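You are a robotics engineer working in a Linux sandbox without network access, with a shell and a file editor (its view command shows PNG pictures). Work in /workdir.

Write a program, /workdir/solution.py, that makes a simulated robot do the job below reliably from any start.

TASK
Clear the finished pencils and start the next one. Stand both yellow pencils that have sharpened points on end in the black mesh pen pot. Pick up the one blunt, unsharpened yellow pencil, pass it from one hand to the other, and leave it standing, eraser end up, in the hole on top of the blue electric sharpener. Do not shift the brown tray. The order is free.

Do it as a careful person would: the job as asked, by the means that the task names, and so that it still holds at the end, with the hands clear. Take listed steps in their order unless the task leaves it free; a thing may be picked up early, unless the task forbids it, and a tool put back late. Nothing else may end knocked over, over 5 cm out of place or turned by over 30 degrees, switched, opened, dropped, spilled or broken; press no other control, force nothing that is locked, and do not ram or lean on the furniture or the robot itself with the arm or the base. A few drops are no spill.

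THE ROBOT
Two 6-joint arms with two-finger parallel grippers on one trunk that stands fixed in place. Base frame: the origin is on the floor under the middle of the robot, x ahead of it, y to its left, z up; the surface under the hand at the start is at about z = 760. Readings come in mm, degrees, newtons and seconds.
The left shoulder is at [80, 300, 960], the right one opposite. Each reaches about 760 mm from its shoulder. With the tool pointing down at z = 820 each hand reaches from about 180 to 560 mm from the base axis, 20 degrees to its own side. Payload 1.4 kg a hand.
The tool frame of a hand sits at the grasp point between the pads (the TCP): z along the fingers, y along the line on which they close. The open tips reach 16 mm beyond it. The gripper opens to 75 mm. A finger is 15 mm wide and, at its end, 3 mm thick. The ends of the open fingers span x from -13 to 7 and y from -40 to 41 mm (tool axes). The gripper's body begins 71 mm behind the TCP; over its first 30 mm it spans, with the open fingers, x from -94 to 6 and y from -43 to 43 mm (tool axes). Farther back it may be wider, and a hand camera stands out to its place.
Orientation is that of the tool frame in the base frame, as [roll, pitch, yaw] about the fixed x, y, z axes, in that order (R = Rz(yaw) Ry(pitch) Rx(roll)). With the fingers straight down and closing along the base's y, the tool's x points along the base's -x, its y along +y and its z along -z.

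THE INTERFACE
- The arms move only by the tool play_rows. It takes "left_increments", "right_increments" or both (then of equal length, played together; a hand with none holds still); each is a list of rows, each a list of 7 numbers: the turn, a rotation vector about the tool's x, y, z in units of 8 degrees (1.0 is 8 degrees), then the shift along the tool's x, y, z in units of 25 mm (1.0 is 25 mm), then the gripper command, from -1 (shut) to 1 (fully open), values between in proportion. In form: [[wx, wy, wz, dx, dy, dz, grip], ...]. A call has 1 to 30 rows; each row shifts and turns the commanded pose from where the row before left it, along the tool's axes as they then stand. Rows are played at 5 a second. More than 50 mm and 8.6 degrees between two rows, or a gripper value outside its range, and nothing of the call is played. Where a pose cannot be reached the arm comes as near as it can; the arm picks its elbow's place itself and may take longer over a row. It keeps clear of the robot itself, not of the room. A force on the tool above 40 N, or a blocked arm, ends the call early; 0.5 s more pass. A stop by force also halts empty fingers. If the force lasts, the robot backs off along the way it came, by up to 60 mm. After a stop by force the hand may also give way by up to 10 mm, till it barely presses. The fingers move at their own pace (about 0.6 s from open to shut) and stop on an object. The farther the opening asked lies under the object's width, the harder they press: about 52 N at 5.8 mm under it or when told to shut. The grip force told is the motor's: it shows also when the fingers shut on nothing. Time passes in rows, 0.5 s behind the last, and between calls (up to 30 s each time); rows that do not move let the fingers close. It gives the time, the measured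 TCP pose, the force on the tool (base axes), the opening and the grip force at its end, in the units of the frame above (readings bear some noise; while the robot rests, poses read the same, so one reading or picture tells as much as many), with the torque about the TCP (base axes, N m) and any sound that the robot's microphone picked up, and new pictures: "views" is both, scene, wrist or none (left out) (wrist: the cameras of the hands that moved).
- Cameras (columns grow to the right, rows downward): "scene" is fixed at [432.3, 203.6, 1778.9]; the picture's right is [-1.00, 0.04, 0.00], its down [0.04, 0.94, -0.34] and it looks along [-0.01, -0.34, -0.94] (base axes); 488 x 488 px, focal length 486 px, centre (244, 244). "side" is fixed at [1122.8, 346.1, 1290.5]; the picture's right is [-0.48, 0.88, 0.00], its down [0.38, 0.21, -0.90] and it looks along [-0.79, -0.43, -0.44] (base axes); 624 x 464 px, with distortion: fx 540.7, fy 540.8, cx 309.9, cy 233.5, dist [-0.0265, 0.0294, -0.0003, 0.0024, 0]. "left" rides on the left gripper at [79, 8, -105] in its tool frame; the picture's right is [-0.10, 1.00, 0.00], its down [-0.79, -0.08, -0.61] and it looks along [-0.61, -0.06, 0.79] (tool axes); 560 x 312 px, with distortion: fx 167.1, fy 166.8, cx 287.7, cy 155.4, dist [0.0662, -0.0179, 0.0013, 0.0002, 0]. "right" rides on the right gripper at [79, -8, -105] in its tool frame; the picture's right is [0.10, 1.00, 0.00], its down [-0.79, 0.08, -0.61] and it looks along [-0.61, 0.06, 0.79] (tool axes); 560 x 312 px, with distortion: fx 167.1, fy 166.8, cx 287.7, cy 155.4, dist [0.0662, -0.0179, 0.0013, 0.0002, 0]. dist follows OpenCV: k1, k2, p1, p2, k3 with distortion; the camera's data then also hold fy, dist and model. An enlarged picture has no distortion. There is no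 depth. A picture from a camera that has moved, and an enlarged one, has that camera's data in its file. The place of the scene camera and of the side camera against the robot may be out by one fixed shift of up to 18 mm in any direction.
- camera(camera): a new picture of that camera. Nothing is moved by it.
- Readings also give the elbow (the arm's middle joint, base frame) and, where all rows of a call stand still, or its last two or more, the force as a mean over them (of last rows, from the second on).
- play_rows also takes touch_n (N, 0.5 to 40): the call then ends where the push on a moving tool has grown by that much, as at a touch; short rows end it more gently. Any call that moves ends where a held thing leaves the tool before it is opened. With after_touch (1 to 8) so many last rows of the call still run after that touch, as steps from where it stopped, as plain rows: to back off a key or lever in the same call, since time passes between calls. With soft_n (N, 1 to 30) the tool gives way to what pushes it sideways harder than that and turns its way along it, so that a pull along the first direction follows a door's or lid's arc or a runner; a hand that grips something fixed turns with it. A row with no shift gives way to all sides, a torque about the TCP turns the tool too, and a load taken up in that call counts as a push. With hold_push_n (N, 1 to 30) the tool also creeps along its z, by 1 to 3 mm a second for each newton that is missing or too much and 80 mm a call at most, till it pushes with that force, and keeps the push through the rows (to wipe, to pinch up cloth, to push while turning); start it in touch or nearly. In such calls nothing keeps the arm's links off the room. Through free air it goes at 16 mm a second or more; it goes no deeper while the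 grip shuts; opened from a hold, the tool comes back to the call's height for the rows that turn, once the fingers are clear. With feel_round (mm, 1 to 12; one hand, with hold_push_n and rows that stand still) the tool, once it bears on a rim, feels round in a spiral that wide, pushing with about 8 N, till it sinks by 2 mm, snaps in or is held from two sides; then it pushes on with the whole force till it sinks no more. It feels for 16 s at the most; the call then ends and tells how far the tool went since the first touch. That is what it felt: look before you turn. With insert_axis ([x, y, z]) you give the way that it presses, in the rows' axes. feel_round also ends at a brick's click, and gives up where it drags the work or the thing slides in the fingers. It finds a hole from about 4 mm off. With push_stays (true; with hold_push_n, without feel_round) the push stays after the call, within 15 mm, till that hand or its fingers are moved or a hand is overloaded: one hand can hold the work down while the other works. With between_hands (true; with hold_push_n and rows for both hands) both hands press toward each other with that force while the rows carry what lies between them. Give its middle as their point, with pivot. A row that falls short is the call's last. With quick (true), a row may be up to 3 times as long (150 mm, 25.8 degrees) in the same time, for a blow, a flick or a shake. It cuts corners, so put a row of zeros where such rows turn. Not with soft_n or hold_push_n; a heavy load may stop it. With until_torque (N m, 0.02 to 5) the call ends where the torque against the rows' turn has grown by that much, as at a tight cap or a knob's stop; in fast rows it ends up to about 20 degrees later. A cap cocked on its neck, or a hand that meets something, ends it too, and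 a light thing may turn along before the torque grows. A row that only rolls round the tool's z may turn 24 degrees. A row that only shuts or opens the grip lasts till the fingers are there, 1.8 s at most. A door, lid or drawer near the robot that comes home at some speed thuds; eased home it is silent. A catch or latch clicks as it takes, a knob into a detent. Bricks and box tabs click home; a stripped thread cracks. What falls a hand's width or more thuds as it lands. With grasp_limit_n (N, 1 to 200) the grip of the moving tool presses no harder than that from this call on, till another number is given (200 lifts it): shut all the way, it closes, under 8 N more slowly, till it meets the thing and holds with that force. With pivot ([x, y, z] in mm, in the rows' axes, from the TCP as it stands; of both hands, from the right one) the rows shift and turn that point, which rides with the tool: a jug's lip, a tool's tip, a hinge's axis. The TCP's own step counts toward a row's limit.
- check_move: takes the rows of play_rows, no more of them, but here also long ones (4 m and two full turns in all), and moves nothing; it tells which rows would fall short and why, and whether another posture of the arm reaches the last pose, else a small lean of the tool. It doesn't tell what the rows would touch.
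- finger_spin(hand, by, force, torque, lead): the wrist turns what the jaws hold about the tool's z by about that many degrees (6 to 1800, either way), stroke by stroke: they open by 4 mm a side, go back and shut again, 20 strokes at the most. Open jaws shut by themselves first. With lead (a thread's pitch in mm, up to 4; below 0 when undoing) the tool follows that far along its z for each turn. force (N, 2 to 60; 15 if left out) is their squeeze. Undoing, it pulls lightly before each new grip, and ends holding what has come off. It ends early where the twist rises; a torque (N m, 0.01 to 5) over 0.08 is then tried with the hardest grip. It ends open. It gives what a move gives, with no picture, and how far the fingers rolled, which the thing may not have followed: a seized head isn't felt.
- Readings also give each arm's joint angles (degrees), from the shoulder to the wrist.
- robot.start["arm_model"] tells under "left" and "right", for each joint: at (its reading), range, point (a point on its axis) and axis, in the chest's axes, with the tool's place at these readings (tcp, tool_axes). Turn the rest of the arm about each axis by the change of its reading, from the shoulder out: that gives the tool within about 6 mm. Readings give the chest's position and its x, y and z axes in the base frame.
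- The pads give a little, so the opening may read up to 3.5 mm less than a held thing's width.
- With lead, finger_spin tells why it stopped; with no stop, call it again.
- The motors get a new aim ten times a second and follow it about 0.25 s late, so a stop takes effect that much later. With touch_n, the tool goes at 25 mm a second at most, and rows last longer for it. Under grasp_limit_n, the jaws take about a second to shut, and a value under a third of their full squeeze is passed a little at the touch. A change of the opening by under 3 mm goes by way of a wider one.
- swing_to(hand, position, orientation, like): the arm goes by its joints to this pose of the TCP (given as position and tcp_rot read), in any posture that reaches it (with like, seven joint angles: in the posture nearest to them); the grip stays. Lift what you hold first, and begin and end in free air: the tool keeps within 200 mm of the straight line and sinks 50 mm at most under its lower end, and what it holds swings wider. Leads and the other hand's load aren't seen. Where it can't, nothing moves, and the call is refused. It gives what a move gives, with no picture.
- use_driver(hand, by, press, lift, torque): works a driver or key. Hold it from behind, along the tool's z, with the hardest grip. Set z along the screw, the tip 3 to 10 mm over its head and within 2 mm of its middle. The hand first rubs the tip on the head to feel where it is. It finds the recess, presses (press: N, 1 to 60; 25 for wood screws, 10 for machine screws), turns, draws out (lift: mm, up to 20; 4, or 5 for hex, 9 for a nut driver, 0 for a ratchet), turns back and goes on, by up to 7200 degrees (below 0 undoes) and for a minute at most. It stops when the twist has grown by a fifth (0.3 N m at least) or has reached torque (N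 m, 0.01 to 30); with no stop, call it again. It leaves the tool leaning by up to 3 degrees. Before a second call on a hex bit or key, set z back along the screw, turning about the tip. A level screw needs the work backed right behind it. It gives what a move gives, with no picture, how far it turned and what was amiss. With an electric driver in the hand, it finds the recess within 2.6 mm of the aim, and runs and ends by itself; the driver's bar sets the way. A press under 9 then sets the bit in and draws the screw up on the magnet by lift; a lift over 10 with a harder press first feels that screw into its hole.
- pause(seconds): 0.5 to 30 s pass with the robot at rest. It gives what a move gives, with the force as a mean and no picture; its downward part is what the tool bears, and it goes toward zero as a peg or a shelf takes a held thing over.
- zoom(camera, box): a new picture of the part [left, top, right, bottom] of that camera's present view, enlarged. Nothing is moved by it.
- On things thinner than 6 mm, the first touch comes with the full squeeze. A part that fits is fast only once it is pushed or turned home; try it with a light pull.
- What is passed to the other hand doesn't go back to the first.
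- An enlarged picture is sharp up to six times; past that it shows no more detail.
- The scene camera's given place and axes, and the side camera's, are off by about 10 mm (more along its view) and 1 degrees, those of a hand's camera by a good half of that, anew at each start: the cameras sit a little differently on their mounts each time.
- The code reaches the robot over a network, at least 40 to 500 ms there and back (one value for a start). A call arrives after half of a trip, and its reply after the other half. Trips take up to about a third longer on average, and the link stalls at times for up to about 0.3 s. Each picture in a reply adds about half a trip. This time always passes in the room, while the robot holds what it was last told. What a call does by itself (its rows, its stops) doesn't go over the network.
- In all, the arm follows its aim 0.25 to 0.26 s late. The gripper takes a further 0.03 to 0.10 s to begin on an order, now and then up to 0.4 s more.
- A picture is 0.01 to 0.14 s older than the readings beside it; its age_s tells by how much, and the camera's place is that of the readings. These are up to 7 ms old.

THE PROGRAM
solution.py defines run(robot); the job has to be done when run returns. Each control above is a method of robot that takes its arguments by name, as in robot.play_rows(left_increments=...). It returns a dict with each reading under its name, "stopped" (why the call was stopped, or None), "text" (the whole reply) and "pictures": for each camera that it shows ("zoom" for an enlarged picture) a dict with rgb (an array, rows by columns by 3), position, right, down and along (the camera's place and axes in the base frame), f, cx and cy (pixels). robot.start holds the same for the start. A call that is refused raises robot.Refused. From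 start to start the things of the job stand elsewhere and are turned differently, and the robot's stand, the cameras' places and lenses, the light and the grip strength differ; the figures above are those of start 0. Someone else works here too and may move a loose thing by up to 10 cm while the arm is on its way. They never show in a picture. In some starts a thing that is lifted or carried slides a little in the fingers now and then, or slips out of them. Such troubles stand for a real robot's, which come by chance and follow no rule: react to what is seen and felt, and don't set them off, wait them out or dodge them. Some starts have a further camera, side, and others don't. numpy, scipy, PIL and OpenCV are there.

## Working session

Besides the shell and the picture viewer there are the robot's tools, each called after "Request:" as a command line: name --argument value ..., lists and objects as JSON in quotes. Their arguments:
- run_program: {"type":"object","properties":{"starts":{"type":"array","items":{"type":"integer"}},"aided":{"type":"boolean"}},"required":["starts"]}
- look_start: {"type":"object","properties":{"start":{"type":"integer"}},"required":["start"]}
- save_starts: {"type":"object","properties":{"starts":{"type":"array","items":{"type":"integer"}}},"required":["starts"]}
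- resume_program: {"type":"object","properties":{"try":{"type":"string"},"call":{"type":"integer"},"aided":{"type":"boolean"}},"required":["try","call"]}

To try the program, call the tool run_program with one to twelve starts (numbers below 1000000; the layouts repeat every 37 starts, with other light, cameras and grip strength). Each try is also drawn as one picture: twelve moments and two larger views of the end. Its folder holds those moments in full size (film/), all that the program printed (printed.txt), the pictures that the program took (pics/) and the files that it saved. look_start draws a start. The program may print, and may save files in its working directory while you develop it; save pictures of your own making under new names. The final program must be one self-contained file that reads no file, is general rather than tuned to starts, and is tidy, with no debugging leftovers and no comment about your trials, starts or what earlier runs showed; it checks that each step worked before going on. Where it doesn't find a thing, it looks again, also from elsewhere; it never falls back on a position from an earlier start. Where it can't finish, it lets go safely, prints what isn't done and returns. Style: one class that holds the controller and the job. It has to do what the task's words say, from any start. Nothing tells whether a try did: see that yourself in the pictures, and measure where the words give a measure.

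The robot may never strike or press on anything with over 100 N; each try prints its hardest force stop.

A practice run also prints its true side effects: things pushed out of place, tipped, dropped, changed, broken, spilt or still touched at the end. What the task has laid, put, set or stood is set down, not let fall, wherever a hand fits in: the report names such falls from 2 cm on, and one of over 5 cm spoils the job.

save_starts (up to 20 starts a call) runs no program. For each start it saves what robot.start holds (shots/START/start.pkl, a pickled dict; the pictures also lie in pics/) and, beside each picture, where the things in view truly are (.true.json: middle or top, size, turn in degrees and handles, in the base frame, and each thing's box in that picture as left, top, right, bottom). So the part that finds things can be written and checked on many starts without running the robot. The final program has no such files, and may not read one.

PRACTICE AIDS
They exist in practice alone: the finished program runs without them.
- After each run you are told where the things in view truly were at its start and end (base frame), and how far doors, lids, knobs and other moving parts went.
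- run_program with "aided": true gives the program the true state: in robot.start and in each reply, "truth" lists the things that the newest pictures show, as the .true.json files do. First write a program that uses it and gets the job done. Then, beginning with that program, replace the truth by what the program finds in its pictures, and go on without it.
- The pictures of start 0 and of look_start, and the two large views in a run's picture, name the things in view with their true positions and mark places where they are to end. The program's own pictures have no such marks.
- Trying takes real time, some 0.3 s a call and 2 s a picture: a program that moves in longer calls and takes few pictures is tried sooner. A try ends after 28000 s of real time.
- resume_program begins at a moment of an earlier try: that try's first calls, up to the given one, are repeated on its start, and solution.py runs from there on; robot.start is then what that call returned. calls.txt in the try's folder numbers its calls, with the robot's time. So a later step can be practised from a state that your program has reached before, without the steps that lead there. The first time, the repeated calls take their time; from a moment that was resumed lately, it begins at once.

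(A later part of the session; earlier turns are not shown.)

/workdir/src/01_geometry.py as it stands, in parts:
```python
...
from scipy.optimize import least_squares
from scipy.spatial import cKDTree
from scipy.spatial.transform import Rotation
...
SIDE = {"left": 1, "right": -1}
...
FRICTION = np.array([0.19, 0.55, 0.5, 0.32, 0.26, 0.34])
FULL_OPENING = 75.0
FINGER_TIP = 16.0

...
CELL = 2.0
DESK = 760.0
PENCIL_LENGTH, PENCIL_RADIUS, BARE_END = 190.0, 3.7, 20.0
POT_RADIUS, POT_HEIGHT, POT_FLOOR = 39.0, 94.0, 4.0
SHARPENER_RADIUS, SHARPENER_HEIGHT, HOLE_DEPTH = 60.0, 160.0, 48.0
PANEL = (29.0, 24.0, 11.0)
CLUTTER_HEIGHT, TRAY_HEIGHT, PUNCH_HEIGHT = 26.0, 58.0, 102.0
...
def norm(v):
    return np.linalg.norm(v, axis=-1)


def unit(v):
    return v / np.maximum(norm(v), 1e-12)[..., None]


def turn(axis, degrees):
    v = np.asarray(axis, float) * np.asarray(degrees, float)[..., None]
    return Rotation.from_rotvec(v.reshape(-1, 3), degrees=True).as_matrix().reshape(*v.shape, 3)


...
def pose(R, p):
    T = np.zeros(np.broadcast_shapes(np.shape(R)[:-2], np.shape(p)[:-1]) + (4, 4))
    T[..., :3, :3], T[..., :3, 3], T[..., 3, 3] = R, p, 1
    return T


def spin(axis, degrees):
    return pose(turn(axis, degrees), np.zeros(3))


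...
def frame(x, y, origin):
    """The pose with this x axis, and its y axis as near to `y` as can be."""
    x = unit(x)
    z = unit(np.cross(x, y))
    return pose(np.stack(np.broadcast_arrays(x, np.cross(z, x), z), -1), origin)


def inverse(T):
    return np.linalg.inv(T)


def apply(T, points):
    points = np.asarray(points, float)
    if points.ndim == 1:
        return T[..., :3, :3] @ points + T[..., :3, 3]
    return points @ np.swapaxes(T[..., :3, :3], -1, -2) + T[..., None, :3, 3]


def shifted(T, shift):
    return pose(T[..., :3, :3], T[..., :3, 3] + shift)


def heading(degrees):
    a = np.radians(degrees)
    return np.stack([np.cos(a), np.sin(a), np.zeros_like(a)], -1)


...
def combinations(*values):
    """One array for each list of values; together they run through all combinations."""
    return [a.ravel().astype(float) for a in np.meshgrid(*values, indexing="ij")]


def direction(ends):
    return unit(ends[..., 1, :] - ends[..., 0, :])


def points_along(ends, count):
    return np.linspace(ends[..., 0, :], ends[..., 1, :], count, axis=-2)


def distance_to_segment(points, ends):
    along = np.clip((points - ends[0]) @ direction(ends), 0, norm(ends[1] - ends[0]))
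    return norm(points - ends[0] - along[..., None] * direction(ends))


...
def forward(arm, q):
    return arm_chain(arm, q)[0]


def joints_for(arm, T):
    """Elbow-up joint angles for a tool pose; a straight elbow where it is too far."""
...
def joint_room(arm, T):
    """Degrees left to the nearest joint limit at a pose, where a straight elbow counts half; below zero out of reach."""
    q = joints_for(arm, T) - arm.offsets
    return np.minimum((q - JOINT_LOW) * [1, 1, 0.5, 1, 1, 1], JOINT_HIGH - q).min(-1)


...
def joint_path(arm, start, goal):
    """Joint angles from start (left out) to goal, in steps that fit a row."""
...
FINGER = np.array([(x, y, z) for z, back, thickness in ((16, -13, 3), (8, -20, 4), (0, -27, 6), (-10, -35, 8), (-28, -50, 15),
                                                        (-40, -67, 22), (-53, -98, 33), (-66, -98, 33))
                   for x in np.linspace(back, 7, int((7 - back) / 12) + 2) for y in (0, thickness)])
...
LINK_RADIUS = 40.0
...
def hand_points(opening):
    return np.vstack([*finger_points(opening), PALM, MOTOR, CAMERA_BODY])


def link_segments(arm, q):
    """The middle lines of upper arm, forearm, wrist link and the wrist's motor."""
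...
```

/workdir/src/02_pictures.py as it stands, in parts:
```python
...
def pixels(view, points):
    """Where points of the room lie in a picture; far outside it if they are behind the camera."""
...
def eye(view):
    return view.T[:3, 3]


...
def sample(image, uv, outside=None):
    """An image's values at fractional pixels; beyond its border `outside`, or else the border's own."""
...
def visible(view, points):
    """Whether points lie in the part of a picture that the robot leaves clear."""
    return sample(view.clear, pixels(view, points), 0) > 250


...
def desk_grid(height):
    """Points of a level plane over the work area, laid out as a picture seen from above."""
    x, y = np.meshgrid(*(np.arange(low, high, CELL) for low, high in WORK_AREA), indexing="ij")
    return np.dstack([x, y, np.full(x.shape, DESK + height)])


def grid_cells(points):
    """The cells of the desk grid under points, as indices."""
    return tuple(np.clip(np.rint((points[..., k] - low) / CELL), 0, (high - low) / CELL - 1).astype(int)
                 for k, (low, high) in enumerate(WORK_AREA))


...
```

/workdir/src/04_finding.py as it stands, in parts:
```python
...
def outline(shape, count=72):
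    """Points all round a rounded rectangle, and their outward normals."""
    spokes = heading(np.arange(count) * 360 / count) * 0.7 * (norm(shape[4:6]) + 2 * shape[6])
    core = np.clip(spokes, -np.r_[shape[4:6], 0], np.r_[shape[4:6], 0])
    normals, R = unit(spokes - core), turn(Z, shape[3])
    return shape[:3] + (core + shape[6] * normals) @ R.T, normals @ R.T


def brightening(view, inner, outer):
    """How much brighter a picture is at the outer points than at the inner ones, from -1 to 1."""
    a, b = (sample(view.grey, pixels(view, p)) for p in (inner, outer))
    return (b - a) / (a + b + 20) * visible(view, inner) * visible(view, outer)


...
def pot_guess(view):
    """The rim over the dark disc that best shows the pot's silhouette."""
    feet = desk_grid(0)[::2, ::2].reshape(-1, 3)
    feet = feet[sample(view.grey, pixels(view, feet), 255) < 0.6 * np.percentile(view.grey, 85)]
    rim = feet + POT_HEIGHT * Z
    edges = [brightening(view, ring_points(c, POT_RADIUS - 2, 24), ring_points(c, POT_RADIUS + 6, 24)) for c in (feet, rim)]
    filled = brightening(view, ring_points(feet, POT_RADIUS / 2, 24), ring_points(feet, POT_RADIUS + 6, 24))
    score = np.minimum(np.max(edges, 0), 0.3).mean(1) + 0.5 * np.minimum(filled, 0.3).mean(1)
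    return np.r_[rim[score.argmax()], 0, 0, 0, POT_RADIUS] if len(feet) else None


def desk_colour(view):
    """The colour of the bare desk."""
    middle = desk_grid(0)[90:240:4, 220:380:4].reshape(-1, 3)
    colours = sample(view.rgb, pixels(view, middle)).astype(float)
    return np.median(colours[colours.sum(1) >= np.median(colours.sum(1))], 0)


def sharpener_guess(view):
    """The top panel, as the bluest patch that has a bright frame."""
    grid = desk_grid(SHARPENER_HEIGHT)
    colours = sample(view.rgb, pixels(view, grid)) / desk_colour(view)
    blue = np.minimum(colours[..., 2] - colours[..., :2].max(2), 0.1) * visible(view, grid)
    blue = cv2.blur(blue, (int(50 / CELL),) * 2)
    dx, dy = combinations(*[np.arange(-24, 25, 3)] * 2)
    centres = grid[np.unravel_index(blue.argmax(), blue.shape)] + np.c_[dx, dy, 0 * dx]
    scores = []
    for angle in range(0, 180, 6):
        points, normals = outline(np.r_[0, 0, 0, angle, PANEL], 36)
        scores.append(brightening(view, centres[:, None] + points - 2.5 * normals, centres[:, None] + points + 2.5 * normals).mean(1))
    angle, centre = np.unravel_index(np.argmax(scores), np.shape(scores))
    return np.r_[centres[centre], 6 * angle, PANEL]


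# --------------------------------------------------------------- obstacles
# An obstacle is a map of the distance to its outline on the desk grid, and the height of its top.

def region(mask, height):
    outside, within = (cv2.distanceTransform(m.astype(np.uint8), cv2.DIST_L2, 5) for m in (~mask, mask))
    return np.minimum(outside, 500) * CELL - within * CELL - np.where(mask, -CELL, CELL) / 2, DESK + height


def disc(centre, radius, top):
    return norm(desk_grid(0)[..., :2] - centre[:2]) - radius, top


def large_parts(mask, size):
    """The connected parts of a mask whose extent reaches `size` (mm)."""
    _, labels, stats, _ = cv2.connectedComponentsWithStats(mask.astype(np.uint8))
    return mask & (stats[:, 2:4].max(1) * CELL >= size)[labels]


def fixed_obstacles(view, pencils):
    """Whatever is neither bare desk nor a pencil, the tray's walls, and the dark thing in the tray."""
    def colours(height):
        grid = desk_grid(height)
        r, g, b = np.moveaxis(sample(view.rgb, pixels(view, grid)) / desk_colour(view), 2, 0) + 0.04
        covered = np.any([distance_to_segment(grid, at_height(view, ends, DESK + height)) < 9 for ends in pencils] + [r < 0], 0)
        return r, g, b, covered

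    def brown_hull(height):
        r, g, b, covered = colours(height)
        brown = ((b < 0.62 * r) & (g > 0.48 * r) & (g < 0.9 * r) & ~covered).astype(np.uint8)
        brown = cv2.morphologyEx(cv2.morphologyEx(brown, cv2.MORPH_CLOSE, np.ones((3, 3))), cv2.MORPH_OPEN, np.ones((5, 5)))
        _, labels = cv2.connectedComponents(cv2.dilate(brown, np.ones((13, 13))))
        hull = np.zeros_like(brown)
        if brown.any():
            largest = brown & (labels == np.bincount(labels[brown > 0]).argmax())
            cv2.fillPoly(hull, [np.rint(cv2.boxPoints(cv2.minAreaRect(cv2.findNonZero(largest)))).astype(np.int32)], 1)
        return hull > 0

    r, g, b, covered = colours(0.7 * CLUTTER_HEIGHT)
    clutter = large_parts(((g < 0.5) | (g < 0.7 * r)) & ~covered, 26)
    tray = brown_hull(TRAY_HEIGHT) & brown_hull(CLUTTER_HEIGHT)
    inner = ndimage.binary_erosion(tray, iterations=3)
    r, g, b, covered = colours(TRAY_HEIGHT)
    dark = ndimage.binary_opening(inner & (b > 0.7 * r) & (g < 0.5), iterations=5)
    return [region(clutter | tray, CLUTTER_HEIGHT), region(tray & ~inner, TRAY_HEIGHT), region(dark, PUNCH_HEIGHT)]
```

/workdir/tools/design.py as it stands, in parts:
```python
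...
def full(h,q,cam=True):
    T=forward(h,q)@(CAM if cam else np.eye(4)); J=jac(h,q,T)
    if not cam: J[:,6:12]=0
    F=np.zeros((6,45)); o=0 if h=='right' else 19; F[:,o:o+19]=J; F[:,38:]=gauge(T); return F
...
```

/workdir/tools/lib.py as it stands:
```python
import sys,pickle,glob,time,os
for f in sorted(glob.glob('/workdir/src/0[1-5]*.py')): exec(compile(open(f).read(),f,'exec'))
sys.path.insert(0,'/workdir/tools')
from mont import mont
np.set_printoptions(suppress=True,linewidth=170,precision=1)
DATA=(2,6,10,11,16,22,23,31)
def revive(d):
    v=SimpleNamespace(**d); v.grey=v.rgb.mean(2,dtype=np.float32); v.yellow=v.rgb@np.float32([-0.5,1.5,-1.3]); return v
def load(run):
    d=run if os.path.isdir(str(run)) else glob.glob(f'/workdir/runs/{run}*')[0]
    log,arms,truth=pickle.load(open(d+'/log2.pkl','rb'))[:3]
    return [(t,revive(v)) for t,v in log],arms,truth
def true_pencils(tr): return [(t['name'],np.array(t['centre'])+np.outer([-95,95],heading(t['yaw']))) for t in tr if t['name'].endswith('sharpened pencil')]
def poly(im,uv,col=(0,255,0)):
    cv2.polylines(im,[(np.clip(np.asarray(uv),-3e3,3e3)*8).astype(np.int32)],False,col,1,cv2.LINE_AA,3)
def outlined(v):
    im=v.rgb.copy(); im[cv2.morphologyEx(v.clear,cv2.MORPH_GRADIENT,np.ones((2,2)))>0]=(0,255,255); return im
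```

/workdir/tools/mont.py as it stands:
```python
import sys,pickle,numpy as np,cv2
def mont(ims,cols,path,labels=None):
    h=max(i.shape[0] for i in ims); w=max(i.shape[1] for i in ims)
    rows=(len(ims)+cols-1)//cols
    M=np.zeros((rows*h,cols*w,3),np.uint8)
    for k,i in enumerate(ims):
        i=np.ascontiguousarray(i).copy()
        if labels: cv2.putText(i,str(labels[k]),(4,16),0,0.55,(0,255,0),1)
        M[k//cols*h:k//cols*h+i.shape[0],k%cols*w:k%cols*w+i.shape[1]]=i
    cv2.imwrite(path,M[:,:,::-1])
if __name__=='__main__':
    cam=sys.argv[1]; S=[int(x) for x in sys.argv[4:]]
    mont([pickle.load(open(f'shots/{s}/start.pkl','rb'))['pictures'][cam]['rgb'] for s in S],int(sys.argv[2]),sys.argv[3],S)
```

View /workdir/view/a.png

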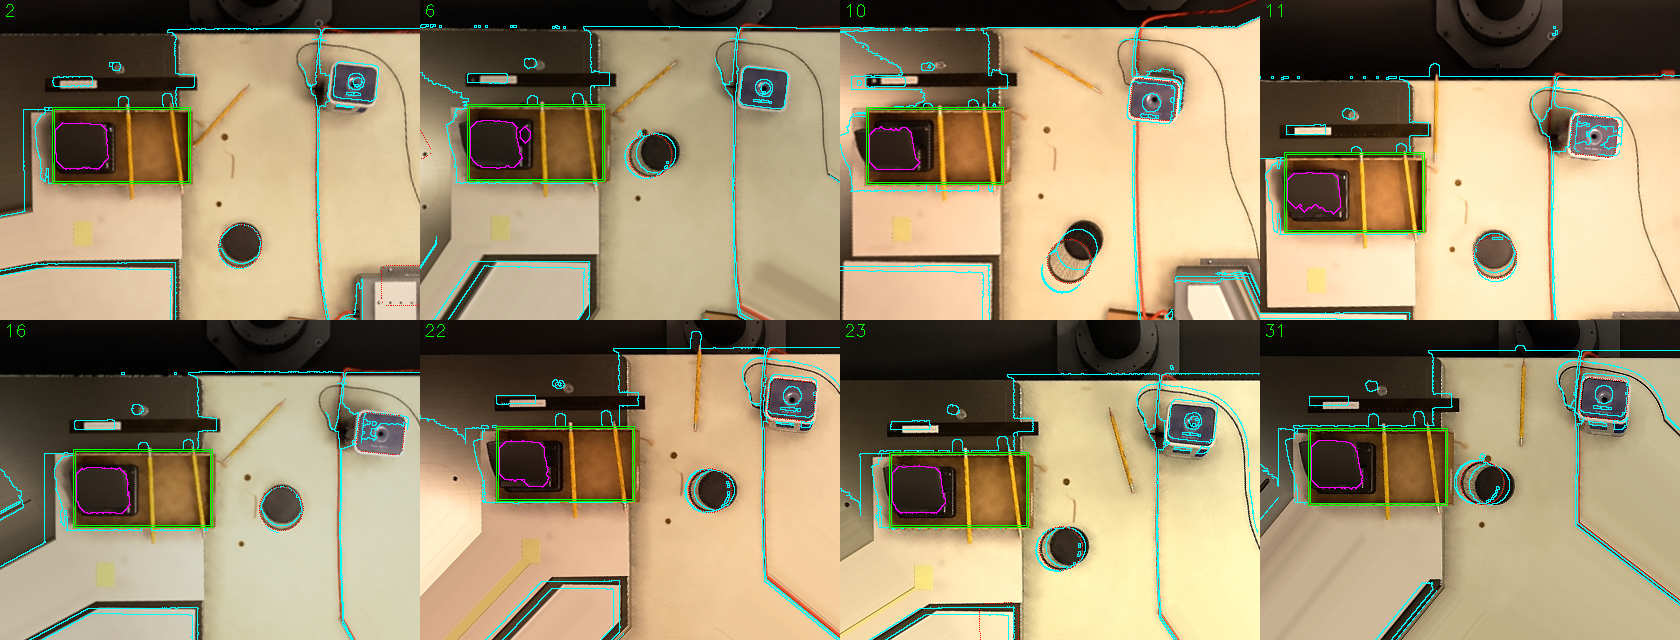

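```bash
cd /workdir; python3 - <<'E'
s=open('src/04_finding.py').read()
a=s.index("def sharpener_guess"); b=s.index("# --------------------------------------------------------------- obstacles")
s=s[:a]+'''def sharpener_guess(view):
    """The top panel, as the dark, bluish patch that has the clearest bright frame."""
    grid = desk_grid(SHARPENER_HEIGHT)
    r, g, b = np.moveaxis(sample(view.rgb, pixels(view, grid)) / desk_colour(view), 2, 0)
    blue = cv2.blur(np.clip(b - np.maximum(r, g), 0, 0.12) * (g < 0.7) * visible(view, grid), (int(56 / CELL),) * 2)
    peaks = (blue == cv2.dilate(blue, np.ones((31, 31)))) & (blue > 0)
    dx, dy = combinations(*[np.arange(-18, 19, 3)] * 2)
    centres = (grid[peaks][np.argsort(-blue[peaks])[:5], None] + np.c_[dx, dy, 0 * dx]).reshape(-1, 1, 3)
    if not len(centres):
        return None
    scores = []
    for angle in range(0, 180, 6):
        points, normals = outline(np.r_[0, 0, 0, angle, PANEL], 36)
        scores.append(np.minimum(brightening(view, centres + points - 2.5 * normals, centres + points + 2.5 * normals), 0.3).mean(1))
    angle, centre = np.unravel_index(np.argmax(scores), np.shape(scores))
    return np.r_[centres[centre, 0], 6 * angle, PANEL]


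'''+s[b:]
s=s.replace("    clutter = large_parts(((g < 0.5) | (g < 0.7 * r)) & ~covered, 26)\n","""    thin = g < 0.7 * cv2.morphologyEx(g, cv2.MORPH_CLOSE, np.ones((5, 5)))
    clutter = large_parts(((g < 0.5) | (g < 0.7 * r) | thin) & ~covered, 30) | ~visible(view, desk_grid(0))
""")
s=s.replace("""    rim = feet + POT_HEIGHT * Z
""","""    if not len(feet):
        return None
    rim = feet + POT_HEIGHT * Z
""").replace("POT_RADIUS] if len(feet) else None","POT_RADIUS]").replace("POT_RADIUS - 2, 24","POT_RADIUS - 4, 24").replace("POT_RADIUS + 6, 24","POT_RADIUS + 4, 24")
open('src/04_finding.py','w').write(s)
s=open('src/01_geometry.py').read()
s=s.replace("= 39.0, 94.0, 4.0","= 41.6, 94.0, 4.0").replace("(29.0, 24.0, 11.0)","(29.6, 23.6, 11.2)")
open('src/01_geometry.py','w').write(s)
E
OMP_NUM_THREADS=1 python3 tools/t7.py | cut -c1-200
cat > src/05_planning.py <<'E'
# ---------------------------------------------------------------- clearance

def make_room(obstacles, clouds):
    """What a hand has to keep clear of: obstacles on the desk, and clouds of points (pencils, the other arm)."""
    return SimpleNamespace(maps=np.dstack([m for m, _ in obstacles]).astype(np.float32), tops=np.array([top for _, top in obstacles]),
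                           cloud=cKDTree(np.vstack([np.zeros((1, 3)), *clouds])))


def arm_cloud(arm, q, opening):
    links = points_along(link_segments(arm, q), 10).reshape(-1, 1, 3) + LINK_RADIUS * np.vstack([np.eye(3), -np.eye(3)])
    return np.vstack([apply(forward(arm, q), hand_points(opening)), links.reshape(-1, 3)])


def clearance(room, points):
    """How far points are from all in the room but the desk itself."""
    gaps = np.maximum(room.maps[grid_cells(points)], points[..., 2:] - room.tops).min(-1)
    return np.minimum(np.minimum(gaps, points[..., 0] - TRUNK_FRONT), room.cloud.query(points, distance_upper_bound=75)[0] - 6)


def arm_clearance(arm, room, T, opening):
    """The least clearance of hand and links at each pose; only the fingers may touch the desk."""
    points = apply(T, hand_points(opening))
    over_desk = points[..., 2 * len(FINGER):, 2].min(-1) - DESK - 4
    links = points_along(link_segments(arm, joints_for(arm, T))[..., 1:, :, :], 4)
    links = np.maximum(links, [TRUNK_FRONT + 100, -np.inf, 0])
    return np.min([clearance(room, points).min(-1), over_desk, clearance(room, links).min((-1, -2)) - LINK_RADIUS], 0)


def find_route(arm, room, start, goal, stops, opening, load):
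    """Joint angles from start to goal, by way of some of the stops, that keep the arm and its load (tool frame) clear."""
    def gap(q):
        T = forward(arm, q)
        points = apply(T, np.vstack([FINGER, load]))
        return np.min([arm_clearance(arm, room, T, opening), np.minimum(clearance(room, points), points[..., 2] - DESK).min(-1)], 0)

    nodes = np.array([start, goal, *stops])
    needed = np.minimum(gap(nodes) - 4, 22)
    needed[2:] = 22
    cost = np.abs(nodes[:, None] - nodes).max(-1) + 15
    checked = set()
    for _ in range(400):
        before = dijkstra(cost, indices=1, return_predecessors=True)[1]
        if before[0] < 0:
            break
        route = [0]
        while route[-1] != 1:
            route.append(before[route[-1]])
        for a, b in zip(route, route[1:]):
            if (a, b) not in checked and gap(joint_path(arm, nodes[a], nodes[b])).min() < min(needed[a], needed[b]):
                cost[a, b] = cost[b, a] = 0
                break
            checked.add((a, b))
        else:
            return np.vstack([joint_path(arm, nodes[a], nodes[b]) for a, b in zip(route, route[1:])])
    return None


# ---------------------------------------------------------------- planning
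# A pencil's frame has its origin at the leading end (the blunt one, or that which goes into the pot) and its x toward
# that end. A grip is this frame in the tool's, with z away from the hand.

SHAFT = np.outer([-PENCIL_LENGTH, 0], X)
REVERSED = pose(turn(Z, 180), SHAFT[0])
GRIP_AT, GRIP_TILT, GRIP_FLIP = combinations(np.arange(35, 156, 10), np.arange(-40, 41, 8), (0, 180))


def fingers_reach(down):
    """How far the finger tips go beyond the TCP in a direction of the tool's frame."""
    return (down @ FINGER[FINGER[:, 2] == FINGER_TIP].T).max(-1)


def make_grip(at, tilt, flip, depth):
    """Held `at` from the leading end and `depth` from the finger tips; that end lies on the camera's side unless flipped."""
    R, pad = turn(Y, -np.asarray(tilt)) @ turn(Z, flip), np.array([-3.0, 0, 8])
    centre = pad + R[..., 2] * (fingers_reach(R[..., 2]) - depth - R[..., 2] @ pad)[..., None]
    return pose(R, centre + np.asarray(at)[..., None] * R[..., 0])


def lying_frame(ends):
    return frame(direction(ends), np.cross(direction(ends), Z), ends[..., 1, :])


def hover(arm, T, height=60.0):
    """The pose over a grasp, drawn toward the shoulder as far as the fingers' plane allows."""
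    along = unit(np.cross(T[..., :3, 1], Z))
    inward = (unit(arm.base[:3, 3] - T[..., :3, 3]) * along).sum(-1, keepdims=True)
    return shifted(T, height * (Z + 0.45 * inward * along))


def reach_merit(arm, *stages):
    """Rates rows of poses by their distance from the joint limits; minus infinity out of reach."""
    room = np.min([joint_room(arm, T) for T in stages], 0)
    return np.where(room > 2, np.minimum(room, 10) + 0.02 * room, -np.inf)


def gap_merit(gap):
    return np.where(gap > 1, 0.6 * (np.minimum(gap, 15) - 15), -np.inf)


def best_clear(merit, gaps, most=1500):
    """The index and merit of the best choice once `gaps(indices)`, its clearance, is counted in; the index may be None."""
    order = np.argsort(-merit)[:min(most, np.isfinite(merit).sum())]
    best = None, -np.inf
    for first in range(0, len(order), 50):
        chunk = order[first:first + 50]
        if merit[chunk[0]] < best[1] + 1:
            break
        total = merit[chunk] + gap_merit(gaps(chunk))
        if total.max() > best[1]:
            best = chunk[total.argmax()], total.max()
    return best


def best_poses(arm, room, stages, bonus, most=1500):
    """The best of the rows of poses to pass through (or None), and its merit."""
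    index, merit = best_clear(reach_merit(arm, *stages) + bonus,
                              lambda k: np.min([arm_clearance(arm, room, T[k], OPENING) for T in stages], 0), most)
    return None if index is None else [T[index] for T in stages], merit


def pot_frames(rim, standing):
    """Frames of a pencil on the pot's floor, and a bonus for room inside and for leaning away from the robot."""
    lean, way, aside = combinations((3, 12, 21), np.arange(0, 360, 30), (-15, 0, 15) if standing else (0,))
    up = unit(Z + np.tan(np.radians(lean))[:, None] * heading(way))
    depth = POT_HEIGHT - POT_FLOOR
    feet = rim - depth / 2 * (Z + up / up[:, 2:]) + aside[:, None] * heading(way + 90) + 3 * Z
    bonus = 0.08 * np.minimum(lean, 12) * np.cos(np.radians(way)) - 0.2 * np.clip(norm((feet - rim)[:, :2]) - 12, 0, None)
    for ends in standing:
        gap = distance_to_segment(points_along(np.stack([feet, feet + PENCIL_LENGTH * up], 1), 30), ends).min(1)
        bonus += 0.4 * (np.minimum(gap, 16) - 16)
    frames = frame(-up, Y, feet)[:, None] @ spin(X, np.arange(0, 360, 12))
    return frames.reshape(-1, 4, 4), np.repeat(bonus, frames.shape[1])


def plan_potting(arm, room, grip, frames, bonus, most=1500):
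    """Poses over the pot, at its floor, and drawn back from the pencil."""
    down = frames @ inverse(grip)
    over = shifted(down, -(POT_HEIGHT + 20) * frames[:, :3, 0])
    return best_poses(arm, room, [over, down, shifted(down, 30 * Z - 45 * down[:, :3, 2])], bonus, most)


def plan_seating(arm, room, grip, hole, most=1500):
    """Poses over the sharpener's hole, at its floor, and drawn back from the pencil."""
    down = frame(-Z, Y, hole - HOLE_DEPTH * Z) @ spin(X, np.arange(0, 360, 5)) @ inverse(grip)
    yaw = np.abs(joints_for(arm, down)[:, 4])
    return best_poses(arm, room, [shifted(down, (HOLE_DEPTH + 30) * Z), down, shifted(down, -55 * down[:, :3, 2])], -0.05 * yaw, most)


def possible_picks(arm, room, ends, reversible):
    """Every way to grasp a lying pencil, as (merit, index of the grip, grip, ends with the leading one last)."""
    on_desk = ends[:, 2].max() < DESK + 14
    grips = make_grip(GRIP_AT, GRIP_TILT, GRIP_FLIP, PENCIL_RADIUS if on_desk else 10.0)
    picks = []
    for way in (ends, ends[::-1])[:1 + reversible]:
        T = lying_frame(way) @ inverse(grips)
        merit = reach_merit(arm, T, hover(arm, T)) - tilt_cost(on_desk)
        for k in np.flatnonzero(np.isfinite(merit)):
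            merit[k] += gap_merit(arm_clearance(arm, room, np.array([shifted(T[k], (0 if on_desk else 4) * Z), hover(arm, T[k], 30)]), OPENING).min())
        picks += [(merit[k], k, grips[k], way) for k in np.flatnonzero(np.isfinite(merit))]
    return picks


def tilt_cost(on_desk):
    """Tilted finger tips get less hold of a pencil that lies on the desk."""
    return (0.012 if on_desk else 0.002) * GRIP_TILT**2


def laying_spots(arms, room, uses, reversible):
    """Frames of a pencil on free desk, each with the merit of the best useful grasp there; `uses` rates each arm's grips."""
    x, y, way = combinations(np.arange(330, 640, 25), np.arange(-160, 260, 25), np.arange(0, 360, 20))
    ends = np.c_[x, y, 0 * x + DESK + PENCIL_RADIUS][:, None] + heading(way)[:, None] * [[-PENCIL_LENGTH / 2], [PENCIL_LENGTH / 2]]
    gap = clearance(room, points_along(ends, 20)).min(1)
    ends, gap = ends[gap > 6], gap[gap > 6]
    frames, grips = lying_frame(ends), make_grip(GRIP_AT, GRIP_TILT, GRIP_FLIP, PENCIL_RADIUS)
    merit = np.full(len(frames), -np.inf)
    for hand, use in uses.items():
        use = use - tilt_cost(True)
        for k, way in product(np.argsort(-use)[:min(40, np.isfinite(use).sum())], (np.eye(4), REVERSED)[:1 + reversible]):
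            T = frames @ way @ inverse(grips[k])
            better = np.flatnonzero(reach_merit(arms[hand], T) + use[k] > merit + 1)
            if len(better):
                T = T[better]
                found = reach_merit(arms[hand], T, hover(arms[hand], T)) + use[k] + gap_merit(arm_clearance(arms[hand], room, T, OPENING) - 4)
                merit[better] = np.maximum(merit[better], found)
    return frames, np.maximum(merit, -40 - 0.05 * norm(ends.mean(1) - [430, 0, DESK])) + 0.2 * np.minimum(gap, 26)


def plan_laying(arm, room, grip, frames, merit):
    """Poses over a spot and with the finger tips on the desk."""
    down = frames @ inverse(grip)
    down[:, 2, 3] = DESK + max(fingers_reach(grip[:3, 2]), grip[:3, 3] @ grip[:3, 2] + PENCIL_RADIUS)
    return best_poses(arm, room, [hover(arm, down), down], merit)


def hands_gap(grip, roll, second_grip):
    """The clearance between a hand that holds a pencil and one that comes to take it, rolled about the pencil."""
    taker = grip @ spin(X, roll) @ inverse(second_grip)
    points = np.vstack([apply(shifted(taker, -back * taker[:3, 2]), hand_points(opening)) for back, opening in ((0, 7), (0, OPENING + 10), (25, OPENING + 10))])
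    return cKDTree(hand_points(7)).query(points)[0].min() - 5


def plan_meeting(giver, taker, room, grip, second_grip):
    """The giver's pose for a handover, and the roll about the pencil from which the taker comes; or None."""
    x, y, z, way, rise, turned = combinations((400, 470, 540), (-40, 30), (900, 950, 1000), np.arange(0, 360, 30), (-50, -25, 0, 25, 50), np.arange(0, 360, 20))
    along = heading(way) * np.cos(np.radians(rise))[:, None] + np.outer(np.sin(np.radians(rise)), Z)
    frames = frame(along, heading(way + 90), np.c_[x, y, z] + PENCIL_LENGTH / 2 * along) @ spin(X, turned)
    bonus = reach_merit(giver, frames @ inverse(grip)) - 0.02 * (z - 900) - 0.02 * np.abs(x - 470)
    frames, bonus = frames[np.isfinite(bonus)], bonus[np.isfinite(bonus)]
    offers, best = frames @ inverse(grip), (-np.inf, None)
    for roll in (120, 180, 240):
        takes = frames @ spin(X, roll) @ inverse(second_grip)
        waits = shifted(takes, -60 * takes[:, :3, 2])

        def gaps(k):
            return np.min([arm_clearance(giver, room, offers[k], OPENING), arm_clearance(taker, room, takes[k], OPENING), arm_clearance(taker, room, waits[k], OPENING),
                           clearance(room, apply(frames[k], points_along(SHAFT, 12))).min(1)], 0) - 15

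        k, merit = best_clear(bonus + reach_merit(taker, takes, waits) + gap_merit(hands_gap(grip, roll, second_grip) - 4), gaps)
        if merit > best[0]:
            best = merit, (offers[k], roll)
    return best[1]


E
python3 - <<'E'
s=open('/workdir/src/01_geometry.py').read()
s=s.replace("from scipy.spatial import cKDTree","from scipy.sparse.csgraph import dijkstra\nfrom scipy.spatial import cKDTree").replace("FULL_OPENING = 75.0\n","FULL_OPENING, OPENING = 75.0, 22.0\nTRUNK_FRONT = 160.0\n")
open('/workdir/src/01_geometry.py','w').write(s)
E
cat > tools/t8.py <<'E'
exec(open('/workdir/tools/lib.py').read())
import json
log,arms,tr=load('runs/006_start2'); sc=log[0][1]
pen=[p+[-1,4,0] for n,p in true_pencils(tr)]
ob0=fixed_obstacles(sc,pen)
d=ob0[0][0]; mask=(d<0)&(norm(desk_grid(0)[...,:2]-[727,-19])>65); ob0[0]=region(mask,CLUTTER_HEIGHT)
def layout(s):
    seen={}
    for f in glob.glob(f'/workdir/shots/{s}/pics/*.true.json'):
        for t in json.load(open(f))['things']: seen[(t['name'],tuple(t.get('centre',t.get('top',[0]))))]=t
    T=list(seen.values()); g=lambda n:[t for t in T if t['name']==n and 'top' in t]
    hole=np.array(g('electric sharpener hole')[0]['top'])+48*Z; pot=np.array((g('pen pot') or [dict(top=[700,-30,764])])[0]['top'])+90*Z
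    sh=((hole[:2]-[423,191])/2).astype(int)
    ob=[(ndimage.shift(m,sh+[0,-2],order=0,mode='nearest'),t) for m,t in ob0]+[disc(pot,POT_RADIUS,pot[2]),disc(hole,SHARPENER_RADIUS,hole[2])]
    P=sorted(true_pencils(T),key=lambda a:(a[0],a[1][0,2]))
    return ob,pot,hole,[p for n,p in P]
def desc(k): return f'at{GRIP_AT[k]:.0f} t{GRIP_TILT[k]:.0f} f{GRIP_FLIP[k]/180:.0f}'
def choose(room,ends,uses,rev):
    picks=[(m,h,k,G,w) for h in SIDE for m,k,G,w in possible_picks(arms[h],room,ends,rev)]
    direct=[(m+uses[h][k],h,k) for m,h,k,G,w in picks if h in uses]
    b=max(direct,default=(-np.inf,),key=lambda a:a[0]); out=f'direct {b[0]:.0f} '+(f'{b[1][0]} {desc(b[2])}' if b[0]>-99 else '')
    if b[0]<4:
        fr,me=laying_spots(arms,room,uses,rev); best=(-np.inf,'none')
        for m,h,k,G,w in sorted(picks,key=lambda p:-p[0]+0.03*abs(GRIP_AT[p[2]]-95))[:12]:
            r,v=plan_laying(arms[h],room,G,fr,me)
            if v+m>best[0]: best=(v+m,f'{h[0]} {desc(k)} pick {m:.0f} lay {v:.0f} spot {me.max():.0f} {r[1][:2,3].round()}')
        out+=' | reloc '+best[1]
    return out
if __name__=='__main__':
  for s in [int(a) for a in sys.argv[1:]]:
    t0=time.time(); ob,pot,hole,(A,B,C)=layout(s); room=make_room(ob,[])
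    fr,bo=pot_frames(pot,[]); G=make_grip(GRIP_AT,GRIP_TILT,GRIP_FLIP,6.)
    uses={h:np.array([plan_potting(arms[h],room,g,fr,bo,200)[1] if a>110 else -np.inf for g,a in zip(G,GRIP_AT)]) for h in SIDE}
    t1=time.time()
    print(s,'pot',pot[:2],{h[0]:(int(np.isfinite(u).sum()),round(u.max())if u.max()>-99 else 0) for h,u in uses.items()},round(t1-t0))
    for n,e,o in (('A',A,[B,C]),('B',B,[C])): print('   ',n,choose(make_room(ob,[points_along(p,25) for p in o]),e,uses,True))
    print('    C',choose(room,C,{'right':np.where(GRIP_AT>140,10.,-np.inf)},False),round(time.time()-t1),flush=True)
E
(OMP_NUM_THREADS=1 python3 tools/t8.py 0 7 9 > /tmp/a.txt &  OMP_NUM_THREADS=1 python3 tools/t8.py 11 21 33 > /tmp/b.txt; wait); cat /tmp/a.txt /tmp/b.txt
```

```text
2 pot 0.4 [-1.  3.] [-1.6  4.2] [853.4  41.8] 0.59 0.71 | shp [1. 3.] 84.0 [-0.9  3.1] [919.9  84.   29.7  23.6  11.1] 0.93
6 pot 0.4 [-2. -8.] [-3.5 -7.2] [855.8  41.4] 0.73 0.82 | shp [-1. -6.] 84.0 [-1.2 -5.5] [921.7  83.4  29.6  23.6  11.2] 0.96
10 pot 0.4 [ 3. -2.] [1.  0.8] [857.  42.] 0.55 0.72 | shp [0. 2.] 84.0 [-0.4  0.8] [923.2  84.   29.5  23.4  11.4] 0.98
11 pot 0.5 [-1.  2.] [-3.8  2.2] [857.4  41.9] 0.6 0.74 | shp [-4.  2.] 84.0 [-4.6  1.7] [924.5  84.   29.6  23.7  11.1] 0.93
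16 pot 0.5 [-3.  0.] [-3.7 -1.7] [859.3  42. ] 0.7 0.66 | shp [-2. -1.] 84.0 [-3.1 -1.5] [925.6  83.8  29.6  23.6  11.2] 0.93
22 pot 0.4 [-4. -1.] [-4.3  1.4] [856.9  41.6] 0.74 0.68 | shp [-5.  1.] 84.0 [-4.3  1. ] [922.4  83.9  29.5  23.6  11.2] 0.95
23 pot 0.5 [-4.  0.] [-2.5  1. ] [857.1  41.6] 0.59 0.71 | shp [-2.  3.] 84.0 [-2.8  0.7] [923.7  84.   29.5  23.3  11.5] 0.94
31 pot 0.4 [ 0. -5.] [-0.8 -0.7] [859.3  41.5] 0.68 0.76 | shp [-2.  0.] 84.0 [-1.  -0.2] [923.9  84.   29.6  23.6  11.1] 0.92
0 pot [728. -79.] {'l': (30, 10), 'r': (47, 11)} 2
    A direct 22 r at125 t0 f0
    B direct 14 r at115 t-8 f0
    C direct 20 r at145 t-24 f1 1
7 pot [799. -80.] {'l': (0, 0), 'r': (36, 10)} 1
    A direct 20 r at145 t0 f0
    B direct -inf  | reloc r at55 t-24 f0 pick 8 lay 35 spot 25 [470.  -5.]
    C direct 19 r at145 t-24 f1 1
9 pot [709.  81.] {'l': (47, 11), 'r': (41, 11)} 2
    A direct 13 l at135 t-24 f0
    B direct -inf  | reloc r at55 t-24 f0 pick 8 lay 37 spot 26 [457.   0.]
    C direct 19 r at145 t-24 f1 1
11 pot [749. -34.] {'l': (37, 10), 'r': (44, 11)} 1
    A direct -inf  | reloc r at65 t-8 f0 pick 10 lay 36 spot 26 [ 463. -115.]
    B direct -inf  | reloc r at55 t-24 f0 pick 8 lay 37 spot 26 [ 457. -125.]
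    C direct 19 r at145 t-24 f1 1
21 pot [474.  32.] {'l': (69, 12), 'r': (68, 12)} 2
    A direct 22 l at125 t0 f0
    B direct 18 r at135 t-24 f1
    C direct 20 r at145 t-24 f1 0
33 pot [787. -45.] {'l': (14, 8), 'r': (38, 10)} 1
    A direct -inf  | reloc r at145 t-8 f1 pick 9 lay 35 spot 25 [464.  -0.]
    B direct -inf  | reloc r at55 t-24 f0 pick 8 lay 35 spot 25 [470.  -5.]
    C direct 19 r at145 t-24 f1 1
```

```bash
cd /workdir; ls -la; ls src dev tools runs; wc -l src/*.py
```

```text
total 76
drwxr-xr-x 10 agent agent  4096 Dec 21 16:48 .
drwxr-xr-x 22 root  root   4096 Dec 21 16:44 ..
-rw-r--r--  1 agent agent    33 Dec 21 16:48 .gitignore
drwxr-xr-x  2 agent agent  4096 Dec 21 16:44 dev
drwxr-xr-x  2 agent agent  4096 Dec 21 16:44 pics
drwxr-xr-x 14 agent agent  4096 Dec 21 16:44 runs
drwxr-xr-x 42 agent agent  4096 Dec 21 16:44 shots
-rw-r--r--  1 agent agent 25700 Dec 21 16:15 solution.py
drwxr-xr-x  2 agent agent  4096 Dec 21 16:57 src
drwxr-xr-x  3 agent agent  4096 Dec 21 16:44 start0
drwxr-xr-x  2 agent agent  4096 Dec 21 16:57 tools
drwxr-xr-x  2 agent agent  4096 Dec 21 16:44 view
dev:
base.py
e1.py
e2.py
e3.py
e4.py
rec.py

runs:
003_start0
004_start0
004_start37
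005_start0
006_start10
006_start11
006_start16
006_start2
006_start22
006_start23
006_start31
006_start6

src:
01_geometry.py
02_pictures.py
03_calibration.py
04_finding.py
05_planning.py
06_control.py

tools:
ba.py
design.py
fit.py
lib.py
m.py
mont.py
ov.py
recal.py
sfm.py
summ.py
t1.py
t2.py
t3.py
t4.py
t5.py
t6.py
t7.py
t8.py
tcal.py
z.py
  268 src/01_geometry.py
   93 src/02_pictures.py
  141 src/03_calibration.py
  249 src/04_finding.py
  223 src/05_planning.py
   97 src/06_control.py
 1071 total
```

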